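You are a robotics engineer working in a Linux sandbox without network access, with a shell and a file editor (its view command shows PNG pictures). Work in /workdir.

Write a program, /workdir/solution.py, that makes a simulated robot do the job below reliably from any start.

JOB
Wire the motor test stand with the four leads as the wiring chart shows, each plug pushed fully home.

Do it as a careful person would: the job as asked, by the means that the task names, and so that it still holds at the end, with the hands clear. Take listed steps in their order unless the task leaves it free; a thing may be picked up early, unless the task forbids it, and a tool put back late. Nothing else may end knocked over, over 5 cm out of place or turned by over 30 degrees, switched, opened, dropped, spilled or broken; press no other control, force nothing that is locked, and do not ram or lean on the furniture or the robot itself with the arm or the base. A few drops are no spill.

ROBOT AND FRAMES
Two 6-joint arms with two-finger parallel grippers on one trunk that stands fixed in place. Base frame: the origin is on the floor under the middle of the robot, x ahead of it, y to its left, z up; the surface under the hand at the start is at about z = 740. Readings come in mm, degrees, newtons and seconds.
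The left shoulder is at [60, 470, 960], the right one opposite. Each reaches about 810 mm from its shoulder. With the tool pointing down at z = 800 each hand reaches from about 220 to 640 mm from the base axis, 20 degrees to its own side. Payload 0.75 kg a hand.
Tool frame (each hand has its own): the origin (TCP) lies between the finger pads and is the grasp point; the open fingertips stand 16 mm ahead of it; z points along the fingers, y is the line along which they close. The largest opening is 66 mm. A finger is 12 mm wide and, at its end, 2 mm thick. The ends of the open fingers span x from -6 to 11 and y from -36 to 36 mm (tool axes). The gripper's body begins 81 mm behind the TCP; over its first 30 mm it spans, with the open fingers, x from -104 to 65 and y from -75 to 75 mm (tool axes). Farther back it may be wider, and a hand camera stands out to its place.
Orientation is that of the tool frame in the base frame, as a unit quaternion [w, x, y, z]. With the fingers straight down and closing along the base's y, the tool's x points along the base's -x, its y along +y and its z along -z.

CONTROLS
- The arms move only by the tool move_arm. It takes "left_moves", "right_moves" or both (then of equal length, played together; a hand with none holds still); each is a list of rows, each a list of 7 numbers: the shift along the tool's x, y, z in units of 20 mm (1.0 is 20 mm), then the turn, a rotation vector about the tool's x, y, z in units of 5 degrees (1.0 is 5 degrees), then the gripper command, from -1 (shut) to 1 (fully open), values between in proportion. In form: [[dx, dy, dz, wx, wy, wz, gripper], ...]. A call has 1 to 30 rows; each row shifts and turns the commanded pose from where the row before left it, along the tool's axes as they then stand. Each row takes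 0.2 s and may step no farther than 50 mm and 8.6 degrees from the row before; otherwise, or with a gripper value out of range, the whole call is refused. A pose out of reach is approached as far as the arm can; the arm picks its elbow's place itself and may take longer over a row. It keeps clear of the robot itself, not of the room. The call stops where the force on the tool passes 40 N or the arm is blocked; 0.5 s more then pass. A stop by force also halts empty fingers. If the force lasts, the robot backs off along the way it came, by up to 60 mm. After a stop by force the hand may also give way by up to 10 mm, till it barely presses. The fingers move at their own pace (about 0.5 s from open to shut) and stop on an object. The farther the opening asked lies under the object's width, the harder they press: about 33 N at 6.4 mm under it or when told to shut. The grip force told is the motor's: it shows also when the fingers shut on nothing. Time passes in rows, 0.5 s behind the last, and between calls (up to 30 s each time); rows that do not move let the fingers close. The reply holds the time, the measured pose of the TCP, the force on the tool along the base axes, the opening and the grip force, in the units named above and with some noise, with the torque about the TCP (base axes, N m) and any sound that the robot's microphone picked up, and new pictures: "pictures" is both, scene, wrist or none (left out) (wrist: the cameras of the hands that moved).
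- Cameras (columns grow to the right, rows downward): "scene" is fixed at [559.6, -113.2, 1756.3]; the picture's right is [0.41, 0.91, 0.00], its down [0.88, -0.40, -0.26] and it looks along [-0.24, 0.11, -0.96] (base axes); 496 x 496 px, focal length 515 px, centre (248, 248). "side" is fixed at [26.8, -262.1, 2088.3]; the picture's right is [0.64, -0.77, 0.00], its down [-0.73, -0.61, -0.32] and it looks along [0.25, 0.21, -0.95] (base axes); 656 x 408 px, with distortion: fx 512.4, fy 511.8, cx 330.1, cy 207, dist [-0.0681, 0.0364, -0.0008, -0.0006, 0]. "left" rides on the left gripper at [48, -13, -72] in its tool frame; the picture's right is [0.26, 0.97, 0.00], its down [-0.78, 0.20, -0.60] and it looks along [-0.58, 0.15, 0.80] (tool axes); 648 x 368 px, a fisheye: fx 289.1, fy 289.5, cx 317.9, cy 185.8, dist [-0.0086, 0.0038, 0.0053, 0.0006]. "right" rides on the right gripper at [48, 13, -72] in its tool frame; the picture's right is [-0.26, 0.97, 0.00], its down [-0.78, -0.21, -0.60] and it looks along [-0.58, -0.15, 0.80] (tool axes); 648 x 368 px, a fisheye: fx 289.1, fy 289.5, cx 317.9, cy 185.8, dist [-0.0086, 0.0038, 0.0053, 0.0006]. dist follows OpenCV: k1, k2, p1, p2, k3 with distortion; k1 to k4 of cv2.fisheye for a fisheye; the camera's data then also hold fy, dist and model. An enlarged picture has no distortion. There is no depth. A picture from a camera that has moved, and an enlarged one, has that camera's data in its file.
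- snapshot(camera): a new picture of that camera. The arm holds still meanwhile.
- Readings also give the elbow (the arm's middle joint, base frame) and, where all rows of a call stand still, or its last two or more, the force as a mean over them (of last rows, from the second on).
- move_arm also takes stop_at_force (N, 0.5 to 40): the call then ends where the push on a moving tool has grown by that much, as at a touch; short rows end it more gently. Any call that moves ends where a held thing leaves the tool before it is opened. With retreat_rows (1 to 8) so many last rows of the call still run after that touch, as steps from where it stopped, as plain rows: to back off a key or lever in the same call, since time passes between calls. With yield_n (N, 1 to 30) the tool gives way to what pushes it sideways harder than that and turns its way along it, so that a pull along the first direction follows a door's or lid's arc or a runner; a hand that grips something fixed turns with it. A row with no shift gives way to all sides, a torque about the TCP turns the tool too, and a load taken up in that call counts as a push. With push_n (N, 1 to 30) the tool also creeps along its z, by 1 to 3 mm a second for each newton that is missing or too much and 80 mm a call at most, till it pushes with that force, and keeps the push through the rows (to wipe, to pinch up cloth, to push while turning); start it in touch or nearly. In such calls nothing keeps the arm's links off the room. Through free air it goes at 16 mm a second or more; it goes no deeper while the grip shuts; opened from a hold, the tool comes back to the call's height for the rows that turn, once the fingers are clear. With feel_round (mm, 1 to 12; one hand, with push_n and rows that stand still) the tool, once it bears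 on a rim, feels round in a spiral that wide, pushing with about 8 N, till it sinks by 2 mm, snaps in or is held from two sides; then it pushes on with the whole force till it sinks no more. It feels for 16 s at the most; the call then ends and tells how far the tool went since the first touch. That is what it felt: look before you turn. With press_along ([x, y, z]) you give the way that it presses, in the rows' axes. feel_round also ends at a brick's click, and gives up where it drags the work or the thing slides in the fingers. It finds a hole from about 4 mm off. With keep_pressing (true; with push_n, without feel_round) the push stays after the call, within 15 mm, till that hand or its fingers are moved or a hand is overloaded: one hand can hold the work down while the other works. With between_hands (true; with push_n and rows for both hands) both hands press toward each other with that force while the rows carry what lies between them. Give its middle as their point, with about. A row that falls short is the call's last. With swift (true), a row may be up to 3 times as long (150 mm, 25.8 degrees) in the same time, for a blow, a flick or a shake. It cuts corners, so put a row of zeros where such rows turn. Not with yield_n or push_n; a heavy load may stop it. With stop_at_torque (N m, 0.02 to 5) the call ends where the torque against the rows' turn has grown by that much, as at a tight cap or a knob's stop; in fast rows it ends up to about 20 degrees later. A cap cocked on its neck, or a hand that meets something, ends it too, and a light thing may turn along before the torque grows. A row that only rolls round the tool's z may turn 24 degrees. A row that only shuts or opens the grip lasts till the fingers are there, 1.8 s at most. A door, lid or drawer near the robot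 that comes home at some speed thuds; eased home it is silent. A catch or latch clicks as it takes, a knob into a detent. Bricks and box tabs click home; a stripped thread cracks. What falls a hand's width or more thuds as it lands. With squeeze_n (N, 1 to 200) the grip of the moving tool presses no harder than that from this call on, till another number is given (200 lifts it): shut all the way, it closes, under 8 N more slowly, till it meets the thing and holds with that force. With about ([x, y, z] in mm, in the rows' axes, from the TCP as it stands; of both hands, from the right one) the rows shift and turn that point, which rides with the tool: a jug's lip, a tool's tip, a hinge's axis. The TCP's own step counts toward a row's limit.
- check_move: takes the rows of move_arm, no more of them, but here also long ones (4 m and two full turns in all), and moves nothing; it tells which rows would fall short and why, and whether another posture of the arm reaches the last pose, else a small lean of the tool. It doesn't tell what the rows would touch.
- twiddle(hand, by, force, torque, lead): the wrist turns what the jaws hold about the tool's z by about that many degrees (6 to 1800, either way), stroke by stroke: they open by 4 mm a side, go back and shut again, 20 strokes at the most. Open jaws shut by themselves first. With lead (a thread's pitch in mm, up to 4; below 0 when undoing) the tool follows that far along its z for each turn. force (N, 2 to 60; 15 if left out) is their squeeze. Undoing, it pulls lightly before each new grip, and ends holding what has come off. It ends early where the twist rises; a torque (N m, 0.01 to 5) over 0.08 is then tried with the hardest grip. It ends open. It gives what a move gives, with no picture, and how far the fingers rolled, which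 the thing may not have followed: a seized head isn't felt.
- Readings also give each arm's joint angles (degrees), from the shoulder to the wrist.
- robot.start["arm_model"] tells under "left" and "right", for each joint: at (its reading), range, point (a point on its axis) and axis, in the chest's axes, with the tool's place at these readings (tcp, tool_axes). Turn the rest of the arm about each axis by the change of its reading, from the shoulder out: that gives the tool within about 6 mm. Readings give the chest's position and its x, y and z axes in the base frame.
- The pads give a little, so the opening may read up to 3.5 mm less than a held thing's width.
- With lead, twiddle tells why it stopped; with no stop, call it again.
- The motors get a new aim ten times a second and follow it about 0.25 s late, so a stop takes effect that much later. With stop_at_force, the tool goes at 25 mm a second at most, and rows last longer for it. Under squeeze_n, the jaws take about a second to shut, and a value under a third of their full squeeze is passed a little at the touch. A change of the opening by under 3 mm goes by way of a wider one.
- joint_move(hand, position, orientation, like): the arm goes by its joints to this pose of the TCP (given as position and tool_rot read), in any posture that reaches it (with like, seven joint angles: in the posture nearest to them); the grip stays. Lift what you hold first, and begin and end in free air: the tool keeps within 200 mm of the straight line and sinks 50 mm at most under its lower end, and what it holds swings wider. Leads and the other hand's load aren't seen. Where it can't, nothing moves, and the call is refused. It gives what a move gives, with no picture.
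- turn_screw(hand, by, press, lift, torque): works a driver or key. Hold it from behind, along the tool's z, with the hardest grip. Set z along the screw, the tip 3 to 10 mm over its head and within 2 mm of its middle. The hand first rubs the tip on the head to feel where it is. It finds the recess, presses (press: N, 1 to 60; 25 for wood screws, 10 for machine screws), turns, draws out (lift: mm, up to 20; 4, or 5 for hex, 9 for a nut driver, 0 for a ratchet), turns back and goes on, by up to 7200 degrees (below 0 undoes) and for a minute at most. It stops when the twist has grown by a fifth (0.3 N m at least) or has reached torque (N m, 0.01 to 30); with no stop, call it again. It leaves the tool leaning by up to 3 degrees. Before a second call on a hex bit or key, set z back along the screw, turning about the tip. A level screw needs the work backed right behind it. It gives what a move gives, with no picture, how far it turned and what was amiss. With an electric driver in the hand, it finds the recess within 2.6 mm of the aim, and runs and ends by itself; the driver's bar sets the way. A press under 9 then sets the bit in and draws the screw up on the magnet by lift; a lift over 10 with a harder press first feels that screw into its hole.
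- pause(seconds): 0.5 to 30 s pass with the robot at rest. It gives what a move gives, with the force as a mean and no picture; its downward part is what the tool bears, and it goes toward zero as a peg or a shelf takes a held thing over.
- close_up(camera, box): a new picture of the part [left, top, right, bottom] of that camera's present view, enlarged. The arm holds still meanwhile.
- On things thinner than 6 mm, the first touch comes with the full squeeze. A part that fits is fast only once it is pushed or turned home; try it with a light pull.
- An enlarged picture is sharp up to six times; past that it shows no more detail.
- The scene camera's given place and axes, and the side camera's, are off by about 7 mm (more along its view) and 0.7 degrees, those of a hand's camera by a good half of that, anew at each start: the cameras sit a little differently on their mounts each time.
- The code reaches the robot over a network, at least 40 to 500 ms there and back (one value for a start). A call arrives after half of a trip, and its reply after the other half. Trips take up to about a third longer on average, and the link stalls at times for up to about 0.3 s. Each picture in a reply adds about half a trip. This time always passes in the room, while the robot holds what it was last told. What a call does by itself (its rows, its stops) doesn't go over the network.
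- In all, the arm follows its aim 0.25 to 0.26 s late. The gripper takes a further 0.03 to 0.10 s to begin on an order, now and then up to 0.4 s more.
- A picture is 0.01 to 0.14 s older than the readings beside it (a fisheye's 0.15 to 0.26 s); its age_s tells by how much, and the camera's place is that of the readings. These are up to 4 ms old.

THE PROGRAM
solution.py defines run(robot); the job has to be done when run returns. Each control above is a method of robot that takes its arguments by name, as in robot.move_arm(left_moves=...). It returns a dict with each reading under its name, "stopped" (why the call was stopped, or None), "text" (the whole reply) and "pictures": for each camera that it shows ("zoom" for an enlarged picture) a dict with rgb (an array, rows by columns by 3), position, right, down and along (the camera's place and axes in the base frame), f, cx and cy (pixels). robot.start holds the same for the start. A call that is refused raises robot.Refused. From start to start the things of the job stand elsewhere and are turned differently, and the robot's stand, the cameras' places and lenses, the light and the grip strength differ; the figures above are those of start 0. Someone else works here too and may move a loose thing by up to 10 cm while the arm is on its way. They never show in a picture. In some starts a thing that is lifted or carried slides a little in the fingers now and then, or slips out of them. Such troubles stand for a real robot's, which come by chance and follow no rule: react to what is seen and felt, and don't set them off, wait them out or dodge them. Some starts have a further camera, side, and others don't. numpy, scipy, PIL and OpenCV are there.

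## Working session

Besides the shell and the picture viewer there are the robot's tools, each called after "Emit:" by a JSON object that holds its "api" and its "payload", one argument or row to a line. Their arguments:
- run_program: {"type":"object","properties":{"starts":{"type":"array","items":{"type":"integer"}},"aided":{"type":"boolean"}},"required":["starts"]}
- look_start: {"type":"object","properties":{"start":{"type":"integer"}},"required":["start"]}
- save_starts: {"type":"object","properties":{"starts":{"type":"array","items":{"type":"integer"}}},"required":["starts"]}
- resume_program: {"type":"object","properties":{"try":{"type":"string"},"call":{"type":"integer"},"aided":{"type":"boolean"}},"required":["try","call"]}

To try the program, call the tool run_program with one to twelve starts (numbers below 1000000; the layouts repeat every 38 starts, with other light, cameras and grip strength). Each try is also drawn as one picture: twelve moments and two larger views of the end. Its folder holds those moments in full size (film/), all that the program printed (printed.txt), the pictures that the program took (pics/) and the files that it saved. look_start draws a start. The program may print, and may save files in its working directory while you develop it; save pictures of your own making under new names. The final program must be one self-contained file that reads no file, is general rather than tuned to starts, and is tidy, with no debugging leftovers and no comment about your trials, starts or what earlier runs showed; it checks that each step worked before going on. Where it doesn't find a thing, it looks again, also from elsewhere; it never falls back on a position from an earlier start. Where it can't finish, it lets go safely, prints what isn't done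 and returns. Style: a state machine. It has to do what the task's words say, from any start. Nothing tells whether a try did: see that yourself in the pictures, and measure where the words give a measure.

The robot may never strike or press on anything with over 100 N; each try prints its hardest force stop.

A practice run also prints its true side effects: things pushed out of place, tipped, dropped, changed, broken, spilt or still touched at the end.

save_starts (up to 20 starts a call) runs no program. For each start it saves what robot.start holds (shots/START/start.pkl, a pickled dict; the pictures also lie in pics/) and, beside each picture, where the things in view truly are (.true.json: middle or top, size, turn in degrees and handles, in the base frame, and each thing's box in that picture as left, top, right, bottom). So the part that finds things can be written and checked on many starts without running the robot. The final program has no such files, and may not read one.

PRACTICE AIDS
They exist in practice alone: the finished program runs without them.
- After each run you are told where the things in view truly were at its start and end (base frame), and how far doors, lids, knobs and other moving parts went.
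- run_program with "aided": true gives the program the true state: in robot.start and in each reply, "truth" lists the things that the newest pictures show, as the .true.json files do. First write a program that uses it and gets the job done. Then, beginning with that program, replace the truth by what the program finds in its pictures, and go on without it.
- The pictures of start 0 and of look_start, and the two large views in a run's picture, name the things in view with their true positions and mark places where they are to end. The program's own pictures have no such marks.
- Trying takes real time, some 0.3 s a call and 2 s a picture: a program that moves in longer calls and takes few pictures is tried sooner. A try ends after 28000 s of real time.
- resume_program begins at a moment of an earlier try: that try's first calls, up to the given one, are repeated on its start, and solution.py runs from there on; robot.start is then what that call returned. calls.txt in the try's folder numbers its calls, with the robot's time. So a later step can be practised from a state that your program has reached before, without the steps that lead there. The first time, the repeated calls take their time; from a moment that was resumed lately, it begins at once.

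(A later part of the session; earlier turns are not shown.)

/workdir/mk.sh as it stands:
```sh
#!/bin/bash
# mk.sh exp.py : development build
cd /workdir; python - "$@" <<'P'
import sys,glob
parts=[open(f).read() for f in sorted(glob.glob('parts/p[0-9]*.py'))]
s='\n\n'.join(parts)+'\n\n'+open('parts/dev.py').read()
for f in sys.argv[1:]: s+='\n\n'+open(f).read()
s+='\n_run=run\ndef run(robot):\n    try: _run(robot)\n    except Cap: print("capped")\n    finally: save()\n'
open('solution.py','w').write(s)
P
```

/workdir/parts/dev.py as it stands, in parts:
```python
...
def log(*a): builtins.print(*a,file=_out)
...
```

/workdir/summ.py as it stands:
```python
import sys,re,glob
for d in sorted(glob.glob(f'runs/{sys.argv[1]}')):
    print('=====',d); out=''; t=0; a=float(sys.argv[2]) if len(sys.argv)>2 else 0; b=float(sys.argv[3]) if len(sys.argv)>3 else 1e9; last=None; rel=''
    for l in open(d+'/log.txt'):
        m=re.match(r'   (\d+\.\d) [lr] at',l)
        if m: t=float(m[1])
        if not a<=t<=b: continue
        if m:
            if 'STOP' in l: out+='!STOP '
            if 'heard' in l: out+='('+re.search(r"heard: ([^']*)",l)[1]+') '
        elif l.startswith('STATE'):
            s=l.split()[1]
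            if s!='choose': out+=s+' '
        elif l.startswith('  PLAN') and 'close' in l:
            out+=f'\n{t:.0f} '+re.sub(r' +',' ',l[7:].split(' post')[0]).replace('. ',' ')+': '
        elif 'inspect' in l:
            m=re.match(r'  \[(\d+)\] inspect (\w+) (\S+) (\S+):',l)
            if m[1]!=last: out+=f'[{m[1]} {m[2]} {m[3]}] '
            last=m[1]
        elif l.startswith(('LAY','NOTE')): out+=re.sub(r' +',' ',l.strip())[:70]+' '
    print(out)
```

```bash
            self.see_socket()
            depth = self.tip()[0]
            if (force > 10 and depth > home - 0.8 and depth < before + 0.3) or (force > 5 and depth < 0.8) or stops > 1:
                break
        self.press(lead, 0, 0)
        return self.release if depth > home - 2.5 else self.withdraw

    def withdraw(self):
        """Draws a plug that didn't go in straight back, to line it up anew."""
        self.misses += 1
        if self.holding():
            self.hand.move(moved(self.hand.tool, -(self.tip()[0] + 30) * self.device[:3, 0]))
        if not self.holding() or self.in_socket():
            return self.let_go
        return self.align if self.misses < MOST_MISSES else self.lay_down

    def release(self):
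        """Lets go of a plug in its socket, and makes sure that it is home."""
        self.hand.open_to(self.grip.plug.size[0] + 14)
        self.rise()
        self.inspect(self.grip.socket)
        return self.choose

    def lay_down(self):
        """Puts the held plug on the table, where it is easier to take or else where it came from."""
        hand, grip, socket = self.hand, self.grip, self.grip.socket
        if not self.holding():
            return self.let_go
        socket.places.append(grip.plug.frame[:3, 3])
        leads = KDTree(np.concatenate([points for colour, points in self.leads if colour != socket.colour] + [np.zeros((1, 2))]))
        frame = resting_place(self.stand, self.hands, grip, self.held, leads)
        frame = grip.plug.frame if frame is None else frame
        log("LAY at", frame[:3, 3], heading(frame))  # dev
        tool, opening = frame @ inv(self.held), grip.plug.size[0] + 14
        tool = moved(tool, max(1, TABLE + 2 - place(tool, hand_points(opening))[:, 2].min()) * Z)
        high = moved(hand.tool, max(0, CARRY_LEVEL - (hand.tool @ self.held)[2, 3]) * Z + min(0, self.stand.front - 65 - hand.tool[0, 3]) * X)
        above = hand.chain.drawn_in(moved(tool, (CARRY_LEVEL - frame[2, 3]) * Z))
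        if not (hand.move(high, above, moved(tool, 12 * Z)) and self.holding()):
            hand.move(moved(hand.tool, min(0, tool[2, 3] + 12 - hand.tool[2, 3]) * Z))
            return self.let_go
        hand.ease(tool)
        hand.open_to(opening)
        self.expected = pose(frame[:3, 3], heading(frame) * Z)
        self.rise()
        socket.failed = socket.failed + [grip] if grip.direct else []
        return self.approach

    def let_go(self):
        """After a grip that failed or a plug that slipped out: opens, rises and looks for the plug again."""
        hand, grip = self.hand, self.grip
        if self.held is not None:
            last = hand.tool @ self.held
            self.expected = last if self.in_socket() else pose([*last[:2, 3], TABLE + grip.plug.size[1] / 2], heading(last) * Z)
        hand.open_to(max(grip.opening, hand.opening))
        self.rise()
        grip.socket.failed.append(grip)
        return self.approach

    def check(self):
        """Looks at all sockets once more, as later work may have pulled a plug out."""
        self.checks, self.surveys = self.checks + 1, 0
        done = [socket for socket in self.stand.sockets if socket.home]
        for socket in sorted(done, key=lambda each: -each.frame[1, 3] * self.hand.sign):
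            self.inspect(socket)
        return self.finish if all(socket.home for socket in done) or self.checks >= MOST_CHECKS else self.choose

    def finish(self):
        """Takes the working hand clear of the stand."""
        if self.hand:
            self.park(self.hand)
        return self.report

    def report(self):
        if self.stand is None:
            print("Not done: the devices were not all found, so no lead is plugged in.")
        elif all(socket.home for socket in self.stand.sockets):
            print("All eight plugs are home.")
        else:
            for socket in self.stand.sockets:
                if not socket.home:
                    print(f"Not done: the {socket.colour} plug is not home in the {socket.device}.")
        return None


def run(robot):
    Job(robot).run()
E
python - <<'E'
s=open('/workdir/parts/dev.py').read()
s=s.replace("for (plug,socket,_),g in job.plans.items():","for (plug,socket),g in job.plans.items():").replace("socket.setbacks,","f't{socket.tries}f{len(socket.failed)}',")
s=s.replace("cmd=hand.command.copy(), ","")
open('/workdir/parts/dev.py','w').write(s)
E
cat > final.sh <<'E'
#!/bin/bash
# final.sh [out] : the self-contained build
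cd /workdir; python - "${1:-solution.py}" <<'P'
import sys,glob
parts=[open(f).read().strip('\n') for f in sorted(glob.glob('parts/p[0-9]*.py'))]
s='\n\n\n'.join(parts)+'\n'
s=''.join(l for l in s.splitlines(True) if not l.rstrip().endswith('# dev'))
open(sys.argv[1],'w').write(s)
P
E
chmod +x final.sh; ./final.sh /tmp/final.py; python -m pyflakes /tmp/final.py 2>&1 | head; python -c "
import ast;ast.parse(open('/tmp/final.py').read())"; wc /tmp/final.py; cat t6.py; cat dv.py
```

```text
python3.13: No module named pyflakes
 1414  9064 74163 /tmp/final.py
exec(open('dv.py').read())
exec(open('parts/dev.py').read().replace("open('log.txt','w',buffering=1)","sys.stdout"))
show=lambda *a:None
class R: pass
for k,dx,ys in ((1,479,(47,-262,272)),(15,470,(105,-205,330)),(17,529,(145,-165,374)),(3,480,(100,-210,325))):
    r=R(); r.start=pickle.load(open(f'shots/{k}/start.pkl','rb')); J=Job(r); J.stand=Stand({n:standing(dx,y,0) for n,y in zip(DEVICES,ys)})
    L,_=load(f'016_start{k}'); seen=[]; tp=true_plugs(k)
    for i in (2,3,6,7,10,11,14,15):
        pic=picture_of(L[i])
        seen+=[plug_at(pic,c,p) for c in PLUGS for p in thick_spots(pic,c,[]) if 150<p[0]<560]
    for c,T in tp:
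        p=max([s for s in seen if s.colour==c and norm(s.fit.frame[:2,3]-T[:2,3])<60],key=Plug.quality)
        C=T@inv(p.frame); pic=p.picture; import copy; pic=copy.copy(pic); pic.tool,pic.camera=C@pic.tool,C@pic.camera; pic.eye=pic.camera[:3,3]; p.fit.frame=C@p.fit.frame
        J.plugs.append(Plug(c,p.fit,pic))
    t=time.time(); print(k,J.choose().__name__,time.time()-t)
import pickle,sys,glob,time
for f in sorted(glob.glob('/workdir/parts/p[0-9]*.py')): exec(compile(open(f).read(),f,'exec'))
from mont import mont
from scipy.optimize import least_squares
np.set_printoptions(precision=2,suppress=True,linewidth=160)
def campose(c):
    T=np.eye(4); T[:3,:3]=Rotation.from_matrix(np.array([c['right'],c['down'],c['along']]).T).as_matrix(); T[:3,3]=c['position']; return T
def toolpose(c):
    T=np.eye(4); T[:3,:3]=c['R']; T[:3,3]=c['p']; return T
def draw(pic,marks,conf=None,size=648,im=None):
    if im is None: im=(255*(pic.rgb[...,::-1]/255)**.8).astype(np.uint8).copy()
    for i,p in enumerate(marks.pixels):
        cv2.circle(im,(int(p[0]*16),int(p[1]*16)),int(18*(648/size)**.7),(0,255,0) if conf is None or conf[i]>.5 else (0,0,255),-1,cv2.LINE_AA,4)
    return cv2.resize(im,(size,size),interpolation=cv2.INTER_AREA)
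def load(run):
    d=sorted(glob.glob(f'/workdir/runs/{run}'))[-1]; return pickle.load(open(d+'/log.pkl','rb'))
def picture_of(e):
    return Picture(dict(rgb=cv2.imdecode(e['jpg'],1),f=e['f'],cx=e['cx'],cy=e['cy']),e['tool'],e['mount'],e['w'],e['white'])
def true_plugs(k):
    import json
    T=[t for f in glob.glob(f'/workdir/shots/{k}/pics/*.true.json') for t in json.load(open(f))['things']]
    return list({(t['name'],tuple(t['centre'])):(t['name'].split()[0],pose(t['centre'],(t['yaw']+90)*Z)@pose(11.5*X)) for t in T if 'plug' in t['name']}.values())
```

```bash
cd /workdir; python t6.py 2>&1 | cut -c1-150 | tail -40; echo 'CAP[0]=900' > e6.py; ./mk.sh e6.py
```

```text
  plan orange [404.   8. 750.] -> servo t0f0 right direct st -17 op 29 dep 6.8 roll 0 tilt 20 yaw 0 hind 0.0 cost 0.5 post 1.7 
  plan orange [ 404. -386.  750.] -> motor t0f0 right direct st -17 op 35 dep 6.8 roll 0 tilt 20 yaw 0 hind 0.0 cost 0.0 post 1.7 
  PLAN grey [356. 256. 748.] -> jog b t0f0 left direct st -17 op 35 dep 4.8 roll 0 tilt 20 yaw 0 hind 0.0 cost 0.0 post 1.6 
  plan grey [453. -85. 748.] -> servo t0f0 left direct st -26 op 29 dep -0.1 roll 14 tilt 34 yaw 0 hind 0.0 cost 8.2 post 1.6 
  plan yellow [202. 134. 748.] -> servo t0f0 left direct st -17 op 24 dep -0.1 roll 21 tilt 15 yaw 0 hind 0.0 cost 5.5 post 3.1 
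  plan yellow [ 326. -346.  748.] -> motor t0f0 right direct st -13 op 24 dep 4.3 roll 0 tilt 20 yaw 0 hind 0.0 cost 0.9 post 3.1 
  plan green [425. 136. 747.] -> servo t0f0 left direct st -17 op 37 dep 3.3 roll 0 tilt 20 yaw 0 hind 0.0 cost 0.1 post 3.5 
  plan green [ 286. -461.  747.] -> motor t0f0 right direct st -17 op 37 dep 3.3 roll 0 tilt 20 yaw 0 hind 0.0 cost 0.0 post 3.5 
1 approach 0.8177521228790283
  PLAN orange [450. 137. 750.] -> servo t0f0 left SHIFT st -42 op 17 dep 5.6 roll -26 tilt 0 yaw 0 hind 0.0 cost 13.0 post 0.5 
  plan orange [ 437. -259.  750.] -> motor t0f0 right direct st -17 op 29 dep 1.6 roll 21 tilt 15 yaw 0 hind 0.0 cost 4.6 post 0.7 
  plan grey [360. 444. 748.] -> jog b t0f0 left direct st -17 op 35 dep 4.8 roll 0 tilt 20 yaw 0 hind 0.0 cost 0.0 post 0.7 
  plan grey [364.  89. 748.] -> servo t0f0 left direct st -17 op 35 dep 4.8 roll 0 tilt 20 yaw 0 hind 0.0 cost 0.0 post 0.7 
  plan yellow [198. 120. 748.] -> servo t0f0 left direct st -17 op 24 dep -0.1 roll 21 tilt 15 yaw 0 hind 6.5 cost 12.0 post 7.2 
  plan yellow [ 306. -364.  748.] -> motor t0f0 right direct st -17 op 30 dep 4.3 roll 0 tilt 20 yaw 0 hind 0.0 cost 0.0 post 2.1 
  plan green [192. 388. 747.] -> servo t0f0 left SHIFT st -42 op 17 dep 1.7 roll 26 tilt 0 yaw 0 hind 0.0 cost 13.0 post 4.3 
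  plan green [ 226. -226.  747.] -> motor t0f0 right direct st -17 op 31 dep 0.0 roll -14 tilt 10 yaw 0 hind 0.0 cost 5.8 post 4.5 
15 survey 1.6053457260131836
  plan orange [478. 128. 750.] -> servo t0f0 left direct st -17 op 29 dep 4.9 roll -7 tilt 20 yaw 0 hind 0.0 cost 1.6 post 1.7 
  plan orange [ 469. -268.  750.] -> motor t0f0 right direct st -17 op 35 dep 6.8 roll 0 tilt 20 yaw 0 hind 0.0 cost 0.0 post 1.7 
  PLAN grey [401. 410. 748.] -> jog b t0f0 left direct st -17 op 35 dep 4.8 roll 0 tilt 20 yaw 0 hind 0.0 cost 0.0 post 1.7 
  plan grey [462.  61. 753.] -> servo t0f0 left direct st -17 op 35 dep 0.3 roll 0 tilt 20 yaw 0 hind 0.4 cost 1.0 post 1.7 
  plan yellow [458. 256. 748.] -> servo t0f0 left direct st -17 op 30 dep 4.3 roll 0 tilt 20 yaw 0 hind 0.0 cost 0.0 post 4.1 
  plan yellow [ 325. -221.  748.] -> motor t0f0 right direct st -17 op 30 dep 4.3 roll 0 tilt 20 yaw 0 hind 0.0 cost 0.0 post 4.1 
  plan green [338. 436. 747.] -> servo t0f0 left direct st -17 op 37 dep 3.3 roll 0 tilt 20 yaw 0 hind 0.0 cost 0.0 post 3.5 
  plan green [ 392. -177.  747.] -> motor t0f0 right direct st -17 op 37 dep 3.3 roll 0 tilt 20 yaw 0 hind 0.0 cost 0.0 post 3.5 
17 approach 0.2765498161315918
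  PLAN orange [343.  89. 751.] -> servo t0f0 left direct st -17 op 35 dep 6.8 roll 0 tilt 20 yaw 0 hind 0.0 cost 0.0 post 0.7 
  plan orange [ 369. -306.  750.] -> motor t0f0 right direct st -17 op 35 dep 2.3 roll 0 tilt 20 yaw 0 hind 0.6 cost 1.2 post 0.7 
  plan grey [400. 233. 748.] -> jog b t0f0 left direct st -17 op 35 dep 4.8 roll 0 tilt 20 yaw 0 hind 0.0 cost 0.0 post 1.6 
  plan grey [ 337. -117.  748.] -> servo t0f0 left direct st -17 op 35 dep -0.3 roll 0 tilt 27 yaw 0 hind 0.2 cost 1.3 post 1.6 
  plan yellow [270. 149. 748.] -> servo t0f0 left direct st -17 op 30 dep 4.3 roll 0 tilt 20 yaw 0 hind 0.0 cost 0.0 post 2.1 
  plan yellow [ 364. -335.  770.] -> motor t0f0 right direct st -13 op 30 dep 4.3 roll 0 tilt 20 yaw 0 hind 1.3 cost 1.7 post 2.1 
  plan green [402. 152. 747.] -> servo t0f0 left direct st -17 op 37 dep -1.2 roll 0 tilt 20 yaw 0 hind 1.0 cost 2.6 post 3.5 
  plan green [ 292. -453.  747.] -> motor t0f0 right direct st -17 op 37 dep 3.3 roll 0 tilt 20 yaw 0 hind 0.0 cost 0.0 post 3.5 
3 approach 0.23417019844055176
```

Emit:
{"api": "run_program", "payload": {
  "starts": [1,3,15,17,12,22,26,33]
}}

```text
start 1: the program ran to its end; ended at 631 s after 549 calls; force stops 0; side effects: none; picture: runs/022_start1/film.png
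truly, at the start (base frame, mm): orange lead middle [406.0, -189.0, 745.0]; orange plug middle [404.0, 14.0, 750.0], turned 0.0 degrees; orange plug middle [404.0, -392.0, 750.0], turned 180.0 degrees; grey lead middle [406.0, 85.0, 744.0]; grey plug middle [355.0, 261.0, 748.0], turned 15.0 degrees; grey plug middle [455.0, -90.0, 748.0], turned -164.0 degrees; yellow lead middle [265.0, -106.0, 743.0]; yellow plug middle [201.0, 139.0, 748.0], turned 14.0 degrees; yellow plug middle [327.0, -351.0, 748.0], turned -166.0 degrees; green lead middle [345.0, -160.0, 743.0]; green plug middle [427.0, 141.0, 747.0], turned -21.0 degrees; green plug middle [285.0, -466.0, 747.0], turned 170.0 degrees; wiring chart middle [731.0, 0.0, 873.0], turned -89.0 degrees
truly, at the end (base frame, mm): orange lead middle [363.0, -125.0, 760.0]; orange plug middle [469.0, -45.0, 776.0], turned -90.0 degrees; orange plug middle [469.0, -205.0, 776.0], turned -90.0 degrees; grey lead middle [371.0, 206.0, 759.0]; grey plug middle [468.0, 270.0, 776.0], turned -90.0 degrees; grey plug middle [468.0, 135.0, 776.0], turned -90.0 degrees; yellow lead middle [355.0, -129.0, 759.0]; yellow plug middle [468.0, 16.0, 776.0], turned -91.0 degrees; yellow plug middle [469.0, -265.0, 776.0], turned -90.0 degrees; green lead middle [347.0, -143.0, 762.0]; green plug middle [468.0, 75.0, 776.0], turned -90.0 degrees; green plug middle [469.0, -325.0, 776.0], turned -90.0 degrees
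All eight plugs are home.

start 3: the program ran to its end; ended at 554 s after 394 calls; force stops 0; side effects: none; picture: runs/022_start3/film.png
truly, at the start (base frame, mm): orange lead middle [362.0, -109.0, 747.0]; orange plug middle [342.0, 94.0, 751.0], turned 6.0 degrees; orange plug middle [369.0, -311.0, 750.0], turned 179.0 degrees; grey lead middle [370.0, 58.0, 744.0]; grey plug middle [401.0, 238.0, 748.0], turned -10.0 degrees; grey plug middle [336.0, -122.0, 748.0], turned 170.0 degrees; yellow lead middle [309.0, -95.0, 748.0]; yellow plug middle [269.0, 154.0, 748.0], turned 6.0 degrees; yellow plug middle [365.0, -340.0, 770.0], turned -167.0 degrees; green lead middle [349.0, -151.0, 743.0]; green plug middle [403.0, 157.0, 747.0], turned -10.0 degrees; green plug middle [291.0, -458.0, 747.0], turned 172.0 degrees; wiring chart middle [718.0, 57.0, 873.0], turned -91.0 degrees
truly, at the end (base frame, mm): orange lead middle [362.0, -75.0, 762.0]; orange plug middle [469.0, 5.0, 776.0], turned -90.0 degrees; orange plug middle [469.0, -155.0, 776.0], turned -89.0 degrees; grey lead middle [374.0, 238.0, 761.0]; grey plug middle [468.0, 320.0, 776.0], turned -90.0 degrees; grey plug middle [468.0, 185.0, 776.0], turned -90.0 degrees; yellow lead middle [351.0, -74.0, 757.0]; yellow plug middle [469.0, 65.0, 776.0], turned -90.0 degrees; yellow plug middle [469.0, -215.0, 776.0], turned -90.0 degrees; green lead middle [347.0, -79.0, 753.0]; green plug middle [468.0, 125.0, 776.0], turned -90.0 degrees; green plug middle [469.0, -275.0, 776.0], turned -90.0 degrees
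All eight plugs are home.

start 15: the program ran to its end; ended at 903 s after 518 calls; force stops 1, the hardest at 40 N; side effects: ts brake lead a is still touched; picture: runs/022_start15/film.png
truly, at the start (base frame, mm): orange lead middle [445.0, -61.0, 745.0]; orange plug middle [450.0, 142.0, 750.0], turned -2.0 degrees; orange plug middle [437.0, -264.0, 750.0], turned 178.0 degrees; grey lead middle [363.0, 266.0, 744.0]; grey plug middle [360.0, 449.0, 748.0], turned 1.0 degrees; grey plug middle [364.0, 84.0, 748.0], turned -179.0 degrees; yellow lead middle [254.0, -122.0, 743.0]; yellow plug middle [197.0, 125.0, 748.0], turned 14.0 degrees; yellow plug middle [307.0, -369.0, 748.0], turned -167.0 degrees; green lead middle [211.0, 81.0, 743.0]; green plug middle [192.0, 393.0, 747.0], turned 3.0 degrees; green plug middle [226.0, -231.0, 747.0], turned -177.0 degrees; wiring chart middle [722.0, 24.0, 873.0], turned -89.0 degrees
truly, at the end (base frame, mm): orange lead middle [362.0, -76.0, 762.0]; orange plug middle [469.0, 5.0, 776.0], turned -90.0 degrees; orange plug middle [469.0, -155.0, 776.0], turned -89.0 degrees; grey lead middle [370.0, 254.0, 763.0]; grey plug middle [468.0, 320.0, 776.0], turned -90.0 degrees; grey plug middle [468.0, 185.0, 776.0], turned -90.0 degrees; yellow lead middle [345.0, -78.0, 756.0]; yellow plug middle [457.0, 65.0, 773.0], turned -90.0 degrees; yellow plug middle [469.0, -215.0, 776.0], turned -90.0 degrees; green lead middle [337.0, -74.0, 755.0]; green plug middle [468.0, 125.0, 776.0], turned -90.0 degrees; green plug middle [468.0, -275.0, 776.0], turned -90.0 degrees; wiring chart middle [722.0, 24.0, 873.0], turned -89.0 degrees
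capped

start 17: the program ran to its end; ended at 653 s after 445 calls; force stops 0; side effects: none; picture: runs/022_start17/film.png
truly, at the start (base frame, mm): orange lead middle [475.0, -70.0, 745.0]; orange plug middle [478.0, 133.0, 750.0], turned -1.0 degrees; orange plug middle [469.0, -273.0, 750.0], turned 179.0 degrees; grey lead middle [431.0, 235.0, 748.0]; grey plug middle [401.0, 415.0, 748.0], turned 5.0 degrees; grey plug middle [463.0, 56.0, 753.0], turned -169.0 degrees; yellow lead middle [394.0, 17.0, 743.0]; yellow plug middle [459.0, 261.0, 748.0], turned -15.0 degrees; yellow plug middle [324.0, -226.0, 748.0], turned 165.0 degrees; green lead middle [369.0, 130.0, 744.0]; green plug middle [338.0, 441.0, 747.0], turned 5.0 degrees; green plug middle [392.0, -182.0, 747.0], turned -179.0 degrees
truly, at the end (base frame, mm): orange lead middle [412.0, -25.0, 763.0]; orange plug middle [519.0, 55.0, 776.0], turned -90.0 degrees; orange plug middle [519.0, -105.0, 776.0], turned -90.0 degrees; grey lead middle [421.0, 301.0, 760.0]; grey plug middle [518.0, 370.0, 776.0], turned -90.0 degrees; grey plug middle [519.0, 235.0, 776.0], turned -90.0 degrees; yellow lead middle [401.0, -25.0, 758.0]; yellow plug middle [519.0, 115.0, 776.0], turned -90.0 degrees; yellow plug middle [519.0, -165.0, 776.0], turned -90.0 degrees; green lead middle [392.0, -29.0, 754.0]; green plug middle [518.0, 175.0, 776.0], turned -90.0 degrees; green plug middle [518.0, -225.0, 776.0], turned -90.0 degrees
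All eight plugs are home.

start 12: the program ran to its end; ended at 537 s after 437 calls; force stops 0; side effects: none; picture: runs/022_start12/film.png
truly, at the start (base frame, mm): orange lead middle [408.0, -135.0, 745.0]; orange plug middle [435.0, 67.0, 750.0], turned -8.0 degrees; orange plug middle [378.0, -335.0, 750.0], turned 172.0 degrees; grey lead middle [411.0, 118.0, 747.0]; grey plug middle [393.0, 300.0, 748.0], turned 5.0 degrees; grey plug middle [444.0, -61.0, 750.0], turned -164.0 degrees; yellow lead middle [335.0, -182.0, 743.0]; yellow plug middle [383.0, 66.0, 748.0], turned -11.0 degrees; yellow plug middle [285.0, -430.0, 748.0], turned 169.0 degrees; green lead middle [232.0, -106.0, 743.0]; green plug middle [238.0, 207.0, 747.0], turned -2.0 degrees; green plug middle [222.0, -418.0, 747.0], turned 178.0 degrees; wiring chart middle [718.0, -4.0, 873.0], turned -90.0 degrees
truly, at the end (base frame, mm): orange lead middle [362.0, -76.0, 763.0]; orange plug middle [469.0, 5.0, 776.0], turned -90.0 degrees; orange plug middle [469.0, -155.0, 776.0], turned -89.0 degrees; grey lead middle [371.0, 250.0, 760.0]; grey plug middle [468.0, 320.0, 776.0], turned -90.0 degrees; grey plug middle [468.0, 185.0, 776.0], turned -90.0 degrees; yellow lead middle [351.0, -74.0, 756.0]; yellow plug middle [469.0, 65.0, 776.0], turned -90.0 degrees; yellow plug middle [469.0, -215.0, 776.0], turned -90.0 degrees; green lead middle [337.0, -77.0, 754.0]; green plug middle [468.0, 125.0, 776.0], turned -90.0 degrees; green plug middle [468.0, -275.0, 776.0], turned -90.0 degrees
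All eight plugs are home.

start 22: the program ran to its end; ended at 504 s after 435 calls; force stops 0; side effects: none; picture: runs/022_start22/film.png
truly, at the start (base frame, mm): orange lead middle [391.0, -149.0, 745.0]; orange plug middle [416.0, 53.0, 750.0], turned -7.0 degrees; orange plug middle [364.0, -350.0, 750.0], turned 173.0 degrees; grey lead middle [374.0, 81.0, 744.0]; grey plug middle [429.0, 255.0, 748.0], turned -18.0 degrees; grey plug middle [315.0, -92.0, 749.0], turned 161.0 degrees; yellow lead middle [265.0, -57.0, 743.0]; yellow plug middle [345.0, 183.0, 748.0], turned -21.0 degrees; yellow plug middle [200.0, -301.0, 748.0], turned 167.0 degrees; green lead middle [325.0, 70.0, 743.0]; green plug middle [301.0, 382.0, 747.0], turned 4.0 degrees; green plug middle [344.0, -242.0, 747.0], turned -177.0 degrees; wiring chart middle [726.0, 51.0, 873.0], turned -87.0 degrees
truly, at the end (base frame, mm): orange lead middle [362.0, -74.0, 762.0]; orange plug middle [469.0, 5.0, 776.0], turned -91.0 degrees; orange plug middle [469.0, -155.0, 776.0], turned -90.0 degrees; grey lead middle [371.0, 247.0, 759.0]; grey plug middle [468.0, 320.0, 776.0], turned -90.0 degrees; grey plug middle [468.0, 185.0, 776.0], turned -90.0 degrees; yellow lead middle [363.0, -59.0, 757.0]; yellow plug middle [469.0, 65.0, 776.0], turned -90.0 degrees; yellow plug middle [469.0, -215.0, 776.0], turned -91.0 degrees; green lead middle [362.0, -54.0, 752.0]; green plug middle [468.0, 125.0, 776.0], turned -90.0 degrees; green plug middle [468.0, -275.0, 776.0], turned -90.0 degrees
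All eight plugs are home.

start 26: the program ran to its end; ended at 524 s after 450 calls; force stops 0; side effects: none; picture: runs/022_start26/film.png
truly, at the start (base frame, mm): orange lead middle [416.0, -144.0, 745.0]; orange plug middle [394.0, 57.0, 750.0], turned 6.0 degrees; orange plug middle [434.0, -347.0, 750.0], turned -174.0 degrees; grey lead middle [307.0, 89.0, 745.0]; grey plug middle [329.0, 270.0, 748.0], turned -9.0 degrees; grey plug middle [324.0, -89.0, 751.0], turned -162.0 degrees; yellow lead middle [242.0, -45.0, 743.0]; yellow plug middle [192.0, 203.0, 748.0], turned 11.0 degrees; yellow plug middle [291.0, -293.0, 748.0], turned -169.0 degrees; green lead middle [299.0, -93.0, 744.0]; green plug middle [258.0, 216.0, 747.0], turned 8.0 degrees; green plug middle [324.0, -403.0, 747.0], turned -174.0 degrees; wiring chart middle [719.0, 14.0, 873.0], turned -89.0 degrees
truly, at the end (base frame, mm): orange lead middle [362.0, -126.0, 763.0]; orange plug middle [469.0, -45.0, 776.0], turned -90.0 degrees; orange plug middle [469.0, -205.0, 776.0], turned -89.0 degrees; grey lead middle [389.0, 173.0, 760.0]; grey plug middle [468.0, 270.0, 776.0], turned -90.0 degrees; grey plug middle [468.0, 135.0, 776.0], turned -90.0 degrees; yellow lead middle [351.0, -125.0, 756.0]; yellow plug middle [469.0, 15.0, 776.0], turned -90.0 degrees; yellow plug middle [469.0, -265.0, 776.0], turned -90.0 degrees; green lead middle [374.0, -110.0, 751.0]; green plug middle [469.0, 75.0, 776.0], turned -90.0 degrees; green plug middle [468.0, -325.0, 776.0], turned -90.0 degrees
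All eight plugs are home.

start 33: the program ran to its end; ended at 501 s after 439 calls; force stops 0; side effects: none; picture: runs/022_start33/film.png
truly, at the start (base frame, mm): orange lead middle [423.0, -33.0, 745.0]; orange plug middle [457.0, 167.0, 750.0], turned -10.0 degrees; orange plug middle [385.0, -233.0, 750.0], turned 170.0 degrees; grey lead middle [478.0, 149.0, 744.0]; grey plug middle [472.0, 331.0, 748.0], turned 2.0 degrees; grey plug middle [482.0, -33.0, 748.0], turned -178.0 degrees; yellow lead middle [352.0, 13.0, 743.0]; yellow plug middle [358.0, 266.0, 748.0], turned -2.0 degrees; yellow plug middle [343.0, -240.0, 748.0], turned 178.0 degrees; green lead middle [329.0, 178.0, 743.0]; green plug middle [368.0, 488.0, 747.0], turned -7.0 degrees; green plug middle [287.0, -131.0, 747.0], turned 173.0 degrees; wiring chart middle [775.0, 169.0, 873.0], turned -91.0 degrees
truly, at the end (base frame, mm): orange lead middle [412.0, 25.0, 763.0]; orange plug middle [519.0, 105.0, 776.0], turned -90.0 degrees; orange plug middle [519.0, -55.0, 776.0], turned -90.0 degrees; grey lead middle [420.0, 354.0, 763.0]; grey plug middle [518.0, 420.0, 776.0], turned -90.0 degrees; grey plug middle [518.0, 285.0, 776.0], turned -90.0 degrees; yellow lead middle [402.0, 25.0, 757.0]; yellow plug middle [519.0, 165.0, 776.0], turned -90.0 degrees; yellow plug middle [519.0, -115.0, 776.0], turned -90.0 degrees; green lead middle [388.0, 26.0, 754.0]; green plug middle [518.0, 225.0, 776.0], turned -90.0 degrees; green plug middle [518.0, -175.0, 776.0], turned -90.0 degrees
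All eight plugs are home.
```

```bash
cd /workdir; python summ.py '022_start15'; python summ.py '022_start1'; python summ.py '022_start17';  python summ.py '022_start3'
```

```text
===== runs/022_start15
prepare find_devices survey approach 
101 grey [373 85 745.] -> servo t0f0 left direct st -17 op 35 dep 4.8 roll 0 tilt 20 yaw 0 hind 0.0 cost 0.0: grasp lift carry align push (snap) release [41 grey 0.10] approach 
165 grey [375 456 744.] -> jog b t0f0 left direct st -17 op 35 dep 4.8 roll 0 tilt 20 yaw 0 hind 0.0 cost 0.0: grasp lift carry align push (snap) release [57 grey 0.01] approach 
226 orange [459 132 749.] -> servo t0f0 left direct st -17 op 29 dep 1.2 roll -21 tilt 20 yaw 0 hind 0.0 cost 5.9: grasp lift carry align push (snap) !STOP release [72 orange 0.01] approach 
291 orange [ 437 -273 747.] -> motor t0f0 right direct st -17 op 35 dep 6.8 roll 0 tilt 20 yaw 0 hind 0.0 cost 0.0: grasp lift carry align push (snap) release [88 orange -0.02] approach 
350 yellow [ 310 -367 746.] -> motor t0f0 right direct st -17 op 30 dep 4.3 roll 0 tilt 20 yaw 0 hind 0.0 cost 0.0: grasp lift carry align push (snap) release [104 yellow -0.09] approach 
415 yellow [206 120 748.] -> servo t0f0 left direct st -26 op 24 dep -1.0 roll 7 tilt 10 yaw 0 hind 0.7 cost 9.5: grasp let_go approach 
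442 yellow [206 120 747.] -> servo t1f1 left direct st -22 op 24 dep -1.0 roll 7 tilt 10 yaw 0 hind 0.7 cost 9.7: grasp let_go approach 
468 yellow [206 120 748.] -> servo t2f2 left direct st -17 op 24 dep -1.0 roll 7 tilt 10 yaw 0 hind 0.7 cost 9.5: grasp let_go approach 
495 yellow [206 120 748.] -> servo t3f3 left SHIFT st -26 op 24 dep -0.9 roll 10 tilt 0 yaw 0 hind 0.7 cost 14.8: grasp let_go approach 
523 yellow [206 120 748.] -> servo t4f4 left SHIFT st -26 op 24 dep -0.9 roll 10 tilt 0 yaw 0 hind 1.9 cost 16.7: grasp let_go !STOP approach 
552 yellow [206 121 747.] -> servo t5f5 left SHIFT st -17 op 24 dep -0.9 roll 10 tilt 0 yaw 0 hind 0.6 cost 15.6: grasp let_go approach approach 
586 green [ 232 -225 744.] -> motor t0f0 right direct st -17 op 31 dep 0.0 roll -14 tilt 10 yaw 0 hind 0.0 cost 6.0: grasp lift carry align push (snap) release [138 green -0.09] approach survey approach 
679 green [206 226 746.] -> servo t0f0 left SHIFT st -42 op 23 dep 2.1 roll 18 tilt 0 yaw 0 hind 0.0 cost 12.0: grasp lift lay_down LAY at [290. 235.51 747. ] 67.01427167410276 approach 
713 green [284 216 745.] -> servo t1f0 left direct st -17 op 37 dep 3.3 roll 0 tilt 20 yaw 0 hind 0.0 cost 0.0: grasp lift carry align push release [164 green 0.14] survey approach 
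800 yellow [205 126 747.] -> servo t6f6 left SHIFT st -17 op 24 dep 1.2 roll 26 tilt 0 yaw 0 hind 0.0 cost 10.6: grasp let_go approach 
831 yellow [185 120 748.] -> servo t7f7 left SHIFT st -42 op 17 dep 1.6 roll 34 tilt 0 yaw 0 hind 0.0 cost 13.4: grasp lift lay_down LAY at [290. 141.08 748. ] 62.91285163642322 approach 
867 yellow [281 123 747.] -> servo t8f0 left direct st -17 op 30 dep 4.3 roll 0 tilt 20 yaw 0 hind 0.0 cost 0.0: grasp lift carry align push 
===== runs/022_start1
prepare find_devices survey approach 
72 grey [360 254 740.] -> jog b t0f0 left direct st -17 op 35 dep 4.8 roll 0 tilt 20 yaw 0 hind 0.0 cost 0.0: grasp lift carry align push (snap) release [41 grey -0.10] approach survey approach 
142 orange [ 416 -383 748.] -> motor t0f0 right direct st -17 op 35 dep 7.2 roll 0 tilt 15 yaw 0 hind 0.0 cost 0.3: grasp lift carry align push (snap) release [66 orange -0.15] approach 
186 yellow [ 329 -342 747.] -> motor t0f0 right direct st -17 op 30 dep -0.2 roll 0 tilt 20 yaw 0 hind 0.4 cost 1.2: grasp lift carry align push (snap) release [82 yellow -0.15] approach 
233 yellow [208 108 742.] -> servo t0f0 left direct st -17 op 24 dep -0.5 roll 21 tilt 20 yaw 0 hind 0.0 cost 5.3: grasp lift carry align push (snap) release [97 yellow -0.08] approach 
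281 green [ 297 -455 743.] -> motor t0f0 right direct st -17 op 37 dep 3.3 roll 0 tilt 20 yaw 0 hind 0.0 cost 0.0: grasp lift carry align push (snap) release [113 green 0.04] approach 
328 green [423 134 740.] -> servo t0f0 left direct st -17 op 37 dep 3.3 roll 0 tilt 20 yaw 0 hind 0.0 cost 0.0: grasp lift carry align push (snap) release [129 green -0.00] approach 
375 orange [391 62 746.] -> servo t0f0 right direct st -17 op 35 dep 1.7 roll 0 tilt 27 yaw 0 hind 0.4 cost 1.4: grasp lift carry align push (snap) release (pop) [145 orange -0.19] approach 
422 grey [444 1 740.] -> servo t0f0 right SHIFT st -8 op 29 dep 0.5 roll 26 tilt 0 yaw 0 hind 3.0 cost 19.7: grasp lift lay_down LAY at [340. 26.08 748.5 ] -30.40146724276274 approach 
450 grey [323 41 749.] -> servo t1f0 left direct st -22 op 35 dep 4.8 roll 0 tilt 20 yaw 0 hind 0.0 cost 0.5: grasp lift carry align push (snap) release [164 grey 0.04] check [165 grey 0.09] [166 grey 0.03] [167 green -0.77] [168 green 5.17] [169 green -0.25] [170 yellow 0.29] [171 orange 0.71] [172 orange 0.82] [173 orange 0.63] [174 orange -0.19] [175 yellow -0.14] [176 green 0.07] approach 
524 orange [467 -38 775.] -> servo t1f0 right direct st -17.0 op 35 dep 4.0 roll 0.0 tilt 20 yaw 0.0 hind 0.0 cost 0.0: grasp push release [187 orange -0.20] survey approach 
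570 green [326 168 741.] -> servo t1f0 left direct st -17 op 37 dep 3.3 roll 0 tilt 20 yaw 0 hind 3.0 cost 3.0: grasp lift carry align push (snap) release [210 green 0.09] check [211 grey -0.00] [212 grey 0.01] [213 green -0.03] [214 yellow 0.26] [215 orange -0.23] [216 orange -0.18] [217 yellow -0.17] [218 green 0.04] finish report 
===== runs/022_start17
prepare find_devices survey approach 
91 grey [396 413 745.] -> jog b t0f0 left direct st -17 op 35 dep 4.8 roll 0 tilt 20 yaw 0 hind 0.0 cost 0.0: grasp lift carry align push (snap) release [41 grey 0.05] approach 
149 grey [437 109 746.] -> servo t0f0 left direct st -17 op 35 dep 4.8 roll 0 tilt 20 yaw 0 hind 0.3 cost 0.3: grasp lift carry align push (snap) release [56 grey 0.10] approach 
203 orange [ 468 -264 748.] -> motor t0f0 right direct st -17 op 35 dep 7.2 roll 0 tilt 15 yaw 0 hind 0.0 cost 0.3: grasp lift lay_down LAY at [ 415. -278.9 750.5] -92.18232275152785 !STOP let_go approach 
233 orange [ 485 -266 748.] -> motor t1f1 right direct st -17 op 35 dep 2.3 roll 14 tilt 20 yaw 0 hind 0.0 cost 2.8: grasp lift carry align push (snap) release [75 orange -0.25] approach 
290 orange [478 162 749.] -> servo t0f0 left direct st -17 op 35 dep 6.8 roll 0 tilt 20 yaw 0 hind 0.0 cost 0.0: grasp lift carry align push (snap) release [90 orange -0.09] approach 
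345 green [ 390 -172 743.] -> motor t0f0 right direct st -17 op 37 dep 3.3 roll 0 tilt 20 yaw 0 hind 0.0 cost 0.0: grasp lift carry align push release [106 green 0.07] approach survey approach 
431 green [338 305 746.] -> servo t0f0 left direct st -17 op 37 dep 3.3 roll 0 tilt 20 yaw 0 hind 0.0 cost 0.0: grasp lift carry align push (snap) release [130 green 0.20] approach 
487 yellow [ 324 -217 745.] -> motor t0f0 right direct st -17 op 30 dep 4.3 roll 0 tilt 20 yaw 0 hind 0.0 cost 0.0: grasp lift carry align push (snap) release [146 yellow -0.03] approach 
547 yellow [448 237 747.] -> servo t0f0 left SHIFT st -42 op 23 dep 7.0 roll 0 tilt 0 yaw 180 hind 3.0 cost 13.5: grasp lift lay_down LAY at [415. 210.7 748. ] 70.11263309967164 approach 
572 yellow [412 196 748.] -> servo t1f0 left direct st -17 op 30 dep 4.3 roll 0 tilt 20 yaw 0 hind 0.0 cost 0.0: grasp lift carry align push (snap) release [164 yellow -0.08] check [165 grey 0.07] [166 grey -0.03] [167 green 0.05] [168 yellow -0.11] [169 orange -0.10] [170 orange -0.24] [171 yellow -0.13] [172 green -0.02] finish report 
===== runs/022_start3
prepare find_devices survey approach 
90 grey [ 335 -124 744.] -> servo t0f0 left direct st -17 op 29 dep 2.3 roll 7 tilt 27 yaw 0 hind 0.0 cost 2.0: grasp lift carry align push (snap) release [41 grey 0.11] approach 
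146 grey [412 261 745.] -> jog b t0f0 left direct st -17 op 35 dep 0.7 roll 0 tilt 15 yaw 0 hind 0.0 cost 0.9: grasp lift carry align push (snap) release [57 grey 0.03] approach 
203 orange [342 96 748.] -> servo t0f0 left direct st -17 op 35 dep 6.8 roll 0 tilt 20 yaw 0 hind 0.0 cost 0.0: grasp lift carry align push (snap) release [72 orange -0.12] approach 
260 orange [ 359 -304 747.] -> motor t0f0 right direct st -17 op 35 dep 2.3 roll 0 tilt 20 yaw 0 hind 0.7 cost 1.3: grasp lift carry align push (snap) release [88 orange -0.05] approach 
312 yellow [ 354 -345 745.] -> motor t0f0 right direct st -17 op 30 dep 4.3 roll 0 tilt 20 yaw 0 hind 0.0 cost 0.0: grasp lift carry align push (snap) release [104 yellow -0.10] approach 
369 yellow [272 143 745.] -> servo t0f0 left direct st -17 op 30 dep 4.3 roll 0 tilt 20 yaw 0 hind 0.0 cost 0.0: grasp lift carry align push (snap) release [119 yellow -0.15] approach 
422 green [403 146 745.] -> servo t0f0 left direct st -17 op 37 dep 3.3 roll 0 tilt 20 yaw 0 hind 0.0 cost 0.0: grasp lift carry align push (snap) release [134 green 0.04] approach 
475 green [ 294 -419 744.] -> motor t0f0 right direct st -17 op 37 dep 3.3 roll 0 tilt 20 yaw 0 hind 0.0 cost 0.0: grasp lift carry align push release [150 green -0.10] check [151 green -0.12] [152 yellow -0.05] [153 orange -0.06] [154 orange -0.14] [155 yellow -0.13] [156 green 0.00] [157 grey 0.04] [158 grey 0.02] finish report 
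```

View /workdir/runs/022_start15/film.png

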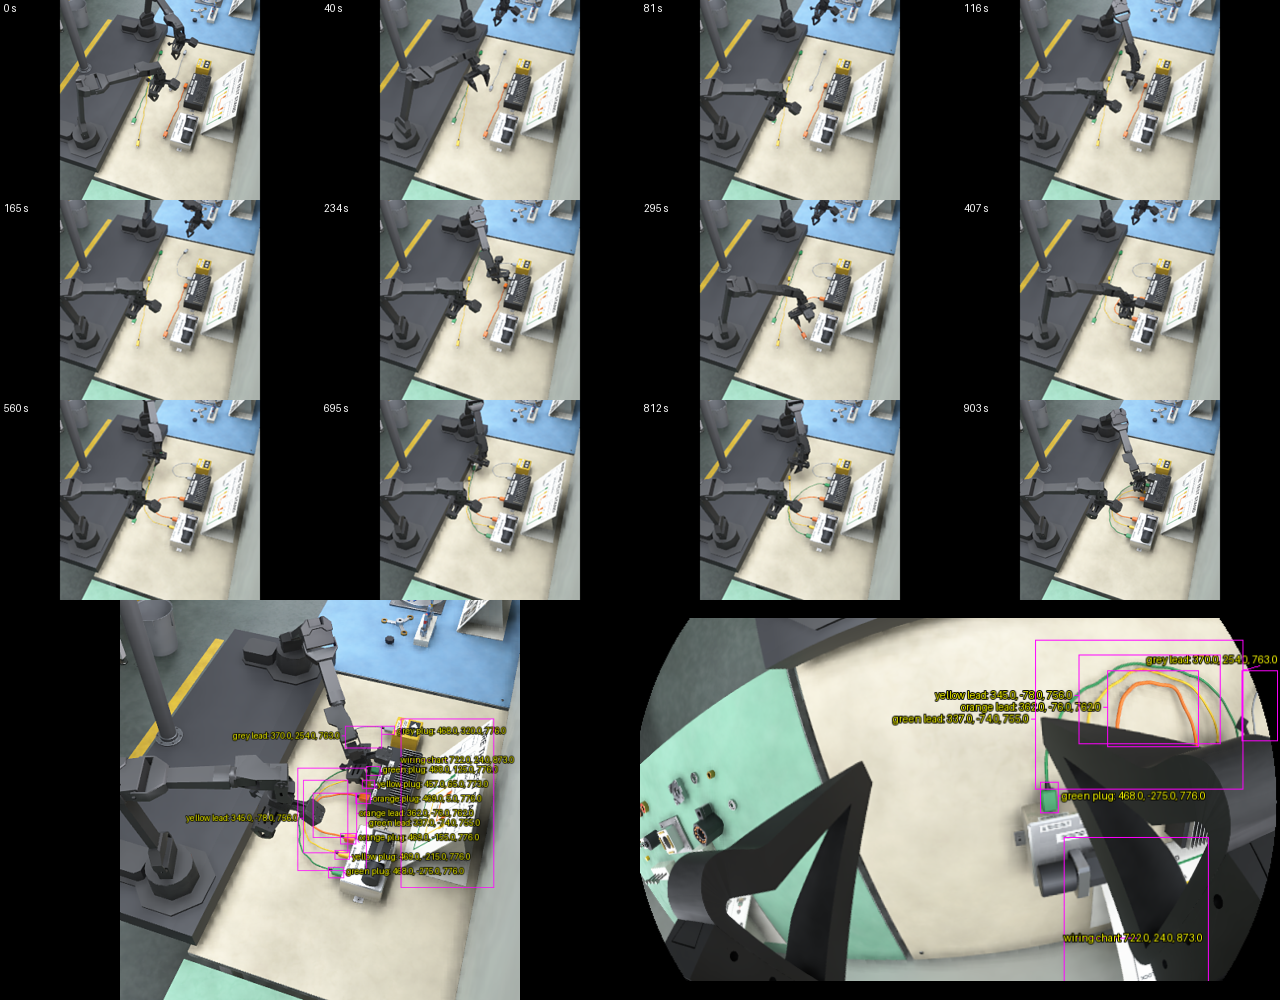

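```bash
cd /workdir; cat > seg.py <<'E'
import sys,re,glob
d=sorted(glob.glob(f'runs/{sys.argv[1]}'))[-1]; a,b=float(sys.argv[2]),float(sys.argv[3]); t=0
for l in open(d+'/log.txt'):
    m=re.match(r'   (\d+\.\d) [lr] at',l)
    if m: t=float(m[1])
    if a<=t<=b and not l.startswith('  plan') and l.strip(): print(re.sub(r' +',' ',l.rstrip()).replace('[ ','[')[:int(sys.argv[4]) if len(sys.argv)>4 else 170])
E
python seg.py 022_start15 412 445; python seg.py 022_start15 520 552;  python seg.py 022_start15 798 832
```

```text
 412.0 r at [310. -369.6 1069.5] 8 err [0.2 0.4 0.9] F [6.8 3.5 3.3] w 65.8 g 0.0
 415.1 l at [212.1 97.8 942.6] 10 err [-4.5 1.4 -1.1] F [-4.3 9.5 -0.8] w 65.9 g 0.0
 [105] yellow 0.98: share 0.91 n 165 cost 0.1 [201.4 136.5 747.6] hd 106.3 [-0.6 0.6]
STATE choose
 PLAN yellow [206. 120. 748.] -> servo t0f0 left direct st -26 op 24 dep -1.0 roll 7 tilt 10 yaw 0 hind 0.7 cost 9.5 post -2.8 close
STATE grasp
 422.4 l at [229.6 111.1 890.1] 25 err [3.6 -2.7 1.7] F [1.8 -1.8 3.6] w 41.9 g 0.0
 424.2 l at [217.3 110.3 810.9] 4 err [0.6 -0.7 1.8] F [1.3 -1. 3.3] w 41.9 g 0.0
 [106] yellow 0.96: share 0.87 n 274 cost 0.1 [200.1 142.4 748.1] hd 106.5 [0.1 0.4]
 426.2 l at [216.7 110.2 809.5] 1 err [0. -0.8 0.5] F [1.5 -0.9 2.2] w 23.9 g 0.1
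 427.6 l at [214.9 114.6 783.6] 2 err [3. -1.2 4.9] F [2.2 -1.6 3.7] w 23.6 g 0.0 ["left hand out of reach, approached as far as the arm can: row 2 (row 2: the arm would 
 428.8 l at [214.8 114.8 782.2] 6 err [4.6 -0.5 17.3] F [1.3 -0.7 5.1] w 23.6 g 0.0 ["left hand out of reach, approached as far as the arm can: row 1 (row 1: the arm woul
 [107] yellow 0.93: share 0.88 n 315 cost 0.0 [200.3 142.9 748. ] hd 106.5 [0.1 0.4]
 430.9 l at [214.7 115. 781.8] 6 err [4.3 -0.9 17. ] F [1.5 -0.6 3.5] w 23.6 g 0.0 ["left hand out of reach, approached as far as the arm can: row 1 (row 1: the arm would
GRASP error [-2.04 -3.86 16.99]
 432.3 l at [212.4 116.6 780.7] 1 err [2. 0.7 15.9] F [-0.9 3.4 2.5] w 0.0 g 26.4
STATE let_go
 434.5 l at [214.4 118. 780.7] 1 err [3.9 2.1 15.9] F [-0.4 2.2 -0.5] w 23.8 g 0.0
 436.2 l at [218.1 110.3 828.3] 3 err [1.1 -5.6 -2.1] F [0.7 0.5 -5.2] w 24.0 g 0.1
STATE approach
 442.1 l at [214.2 89.1 939.5] 25 err [-0.9 -9.7 -5.2] F [0.9 -1.3 -4.2] w 65.9 g 0.0
 [108] yellow 0.97: share 0.91 n 169 cost 0.0 [201.3 136.3 747.4] hd 106.3 [-0.5 0.1]
STATE choose
 PLAN yellow [206. 120. 747.] -> servo t1f1 left direct st -22 op 24 dep -1.0 roll 7 tilt 10 yaw 0 hind 0.7 cost 9.7 post -2.0 close
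STATE grasp
 523.4 l at [183.4 69.3 945.3] 25 err [-31.8 -29.1 0.1] F [-3.8 9.5 -1.3] w 65.9 g 0.0
 [117] yellow 0.97: share 0.92 n 177 cost 0.0 [201.1 136.4 747.7] hd 106.2 [-0.2 0.3]
STATE choose
 PLAN yellow [206. 120. 748.] -> servo t4f4 left SHIFT st -26 op 24 dep -0.9 roll 10 tilt 0 yaw 0 hind 1.9 cost 16.7 post 0.6 close
STATE grasp
 530.5 l at [242.7 144.7 927.3] 26 err [10.8 26.4 39.8] F [5.2 -8.5 -1. ] w 41.9 g 0.0
 532.7 l at [223.8 205.2 824. ] 6 err [5.1 90.8 15.3] F [1.3 -0.4 2.9] w 41.9 g 0.1
 [118] yellow 0.75: share 0.91 n 368 cost 0.1 [199.9 143. 748. ] hd 106.4 [0. 0.4]
 535.1 l at [224. 206.6 822. ] 1 err [5.3 92.1 13.3] F [2.1 -2.4 2.3] w 23.9 g 0.0
 537.2 l at [223.4 187.3 759.6] 5 err [11.1 67.8 -18.9] F [-1.6 6.6 12. ] w 23.4 g 0.2 ["left hand out of reach, approached as far as the arm can: row 5 (row 5: the arm w
 538.6 l at [223.7 187.2 758.9] 16 err [13.7 68.3 -5.9] F [-4. 16.1 20.4] w 23.3 g 0.0 ["left hand out of reach, approached as far as the arm can: row 2 (row 2: the arm w
 [119] yellow 0.85: share 0.82 n 393 cost 0.0 [199.9 143.2 748. ] hd 106.4 [0.1 0.4]
 540.6 l at [223.8 187.2 758.9] 16 err [13.8 68.1 -5.9] F [-3.9 15.3 20.1] w 23.3 g 0.0 ["left hand out of reach, approached as far as the arm can: row 1 (row 1: the arm 
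GRASP error [61.42 -32.5 -5.9 ]
 542.3 l at [215.1 183.3 759. ] 1 err [5.1 64.3 -5.8] F [-8.5 11.6 21. ] w 2.9 g 33.0
STATE let_go
 544.5 l at [221.9 186.4 759.8] 1 err [11.8 67.3 -4.9] F [5.2 0.3 -0.2] w 23.1 g 0.1
 545.9 l at [222.4 171.4 766.1] 7 err [-0.3 -14.8 -123.9] F [1.6 -3.5 -0.4] w 23.8 g 0.0 STOP stopped in row 3 (left hand): the arm was blocked (hand on the robot's body)
STATE approach
 800.4 l at [216.7 122.8 951.1] 10 err [0.8 17.9 6.2] F [-4.2 8.5 -1. ] w 65.8 g 0.1
 [173] yellow 0.99: share 0.93 n 154 cost 0.1 [198.8 141.4 746.8] hd 111.1 [-0.2 0.1]
STATE choose
 PLAN yellow [205. 126. 747.] -> servo t6f6 left SHIFT st -17 op 24 dep 1.2 roll 26 tilt 0 yaw 0 hind 0.0 cost 10.6 post 1.8 close
STATE grasp
 807.7 l at [256.9 159.1 877.3] 26 err [-5.2 11.5 4.8] F [-0.1 0. 3.3] w 51.8 g 0.1
 809.6 l at [225.9 147.4 802.8] 4 err [-3.6 12.4 2.2] F [1.6 -0.3 3.1] w 51.8 g 0.1
 [174] yellow 0.95: share 0.89 n 297 cost 0.1 [197.5 147.2 747.6] hd 111.5 [0. 0.3]
 811.9 l at [225.8 147.3 802.1] 1 err [-3.7 12.3 1.5] F [0.9 -0.9 2.6] w 23.8 g 0.0
 813.3 l at [217.8 140.6 775.6] 2 err [2.3 4.5 2. ] F [-1.7 1.7 3.8] w 23.8 g 0.0
 815.5 l at [206.9 133.2 763.3] 6 err [-2.9 -0.6 2.3] F [-2. 1.6 8.7] w 24.5 g 2.5
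 [175] yellow 1.00 on side: share 0.88 n 296 cost 75.4 [193.3 145.3 750.1] hd 111.6 [60.8 0.4]
 819.5 l at [208.5 134. 765.7] 10 err [6.8 3.5 1.4] F [5.2 -6.8 0.8] w 24.1 g 0.5
GRASP error [0.87 -9.72 -4.7 ]
 820.9 l at [209.5 135.2 766.8] 1 err [7.8 4.7 2.5] F [1.3 0. 3. ] w 0.0 g 25.5
STATE let_go
 822.4 l at [209. 135.5 766.4] 1 err [7.3 5. 2.1] F [0.1 1.2 2.2] w 24.0 g 0.0
 824.6 l at [248.5 132. 870.1] 6 err [34.7 -5.5 -19.9] F [0.8 -0.1 -4.9] w 24.0 g 0.1
STATE approach
 830.9 l at [233.7 92.5 957.6] 26 err [19.8 -11.6 13.8] F [1. -0.2 -5.3] w 66.0 g 0.0
 [176] yellow 0.56: share 0.57 n 204 cost 0.0 [176.4 134.6 748.3] hd 121.1 [1. 0.5]
STATE choose
 PLAN yellow [185. 120. 748.] -> servo t7f7 left SHIFT st -42 op 17 dep 1.6 roll 34 tilt 0 yaw 0 hind 0.0 cost 13.4 post 2.6 close
STATE grasp
```

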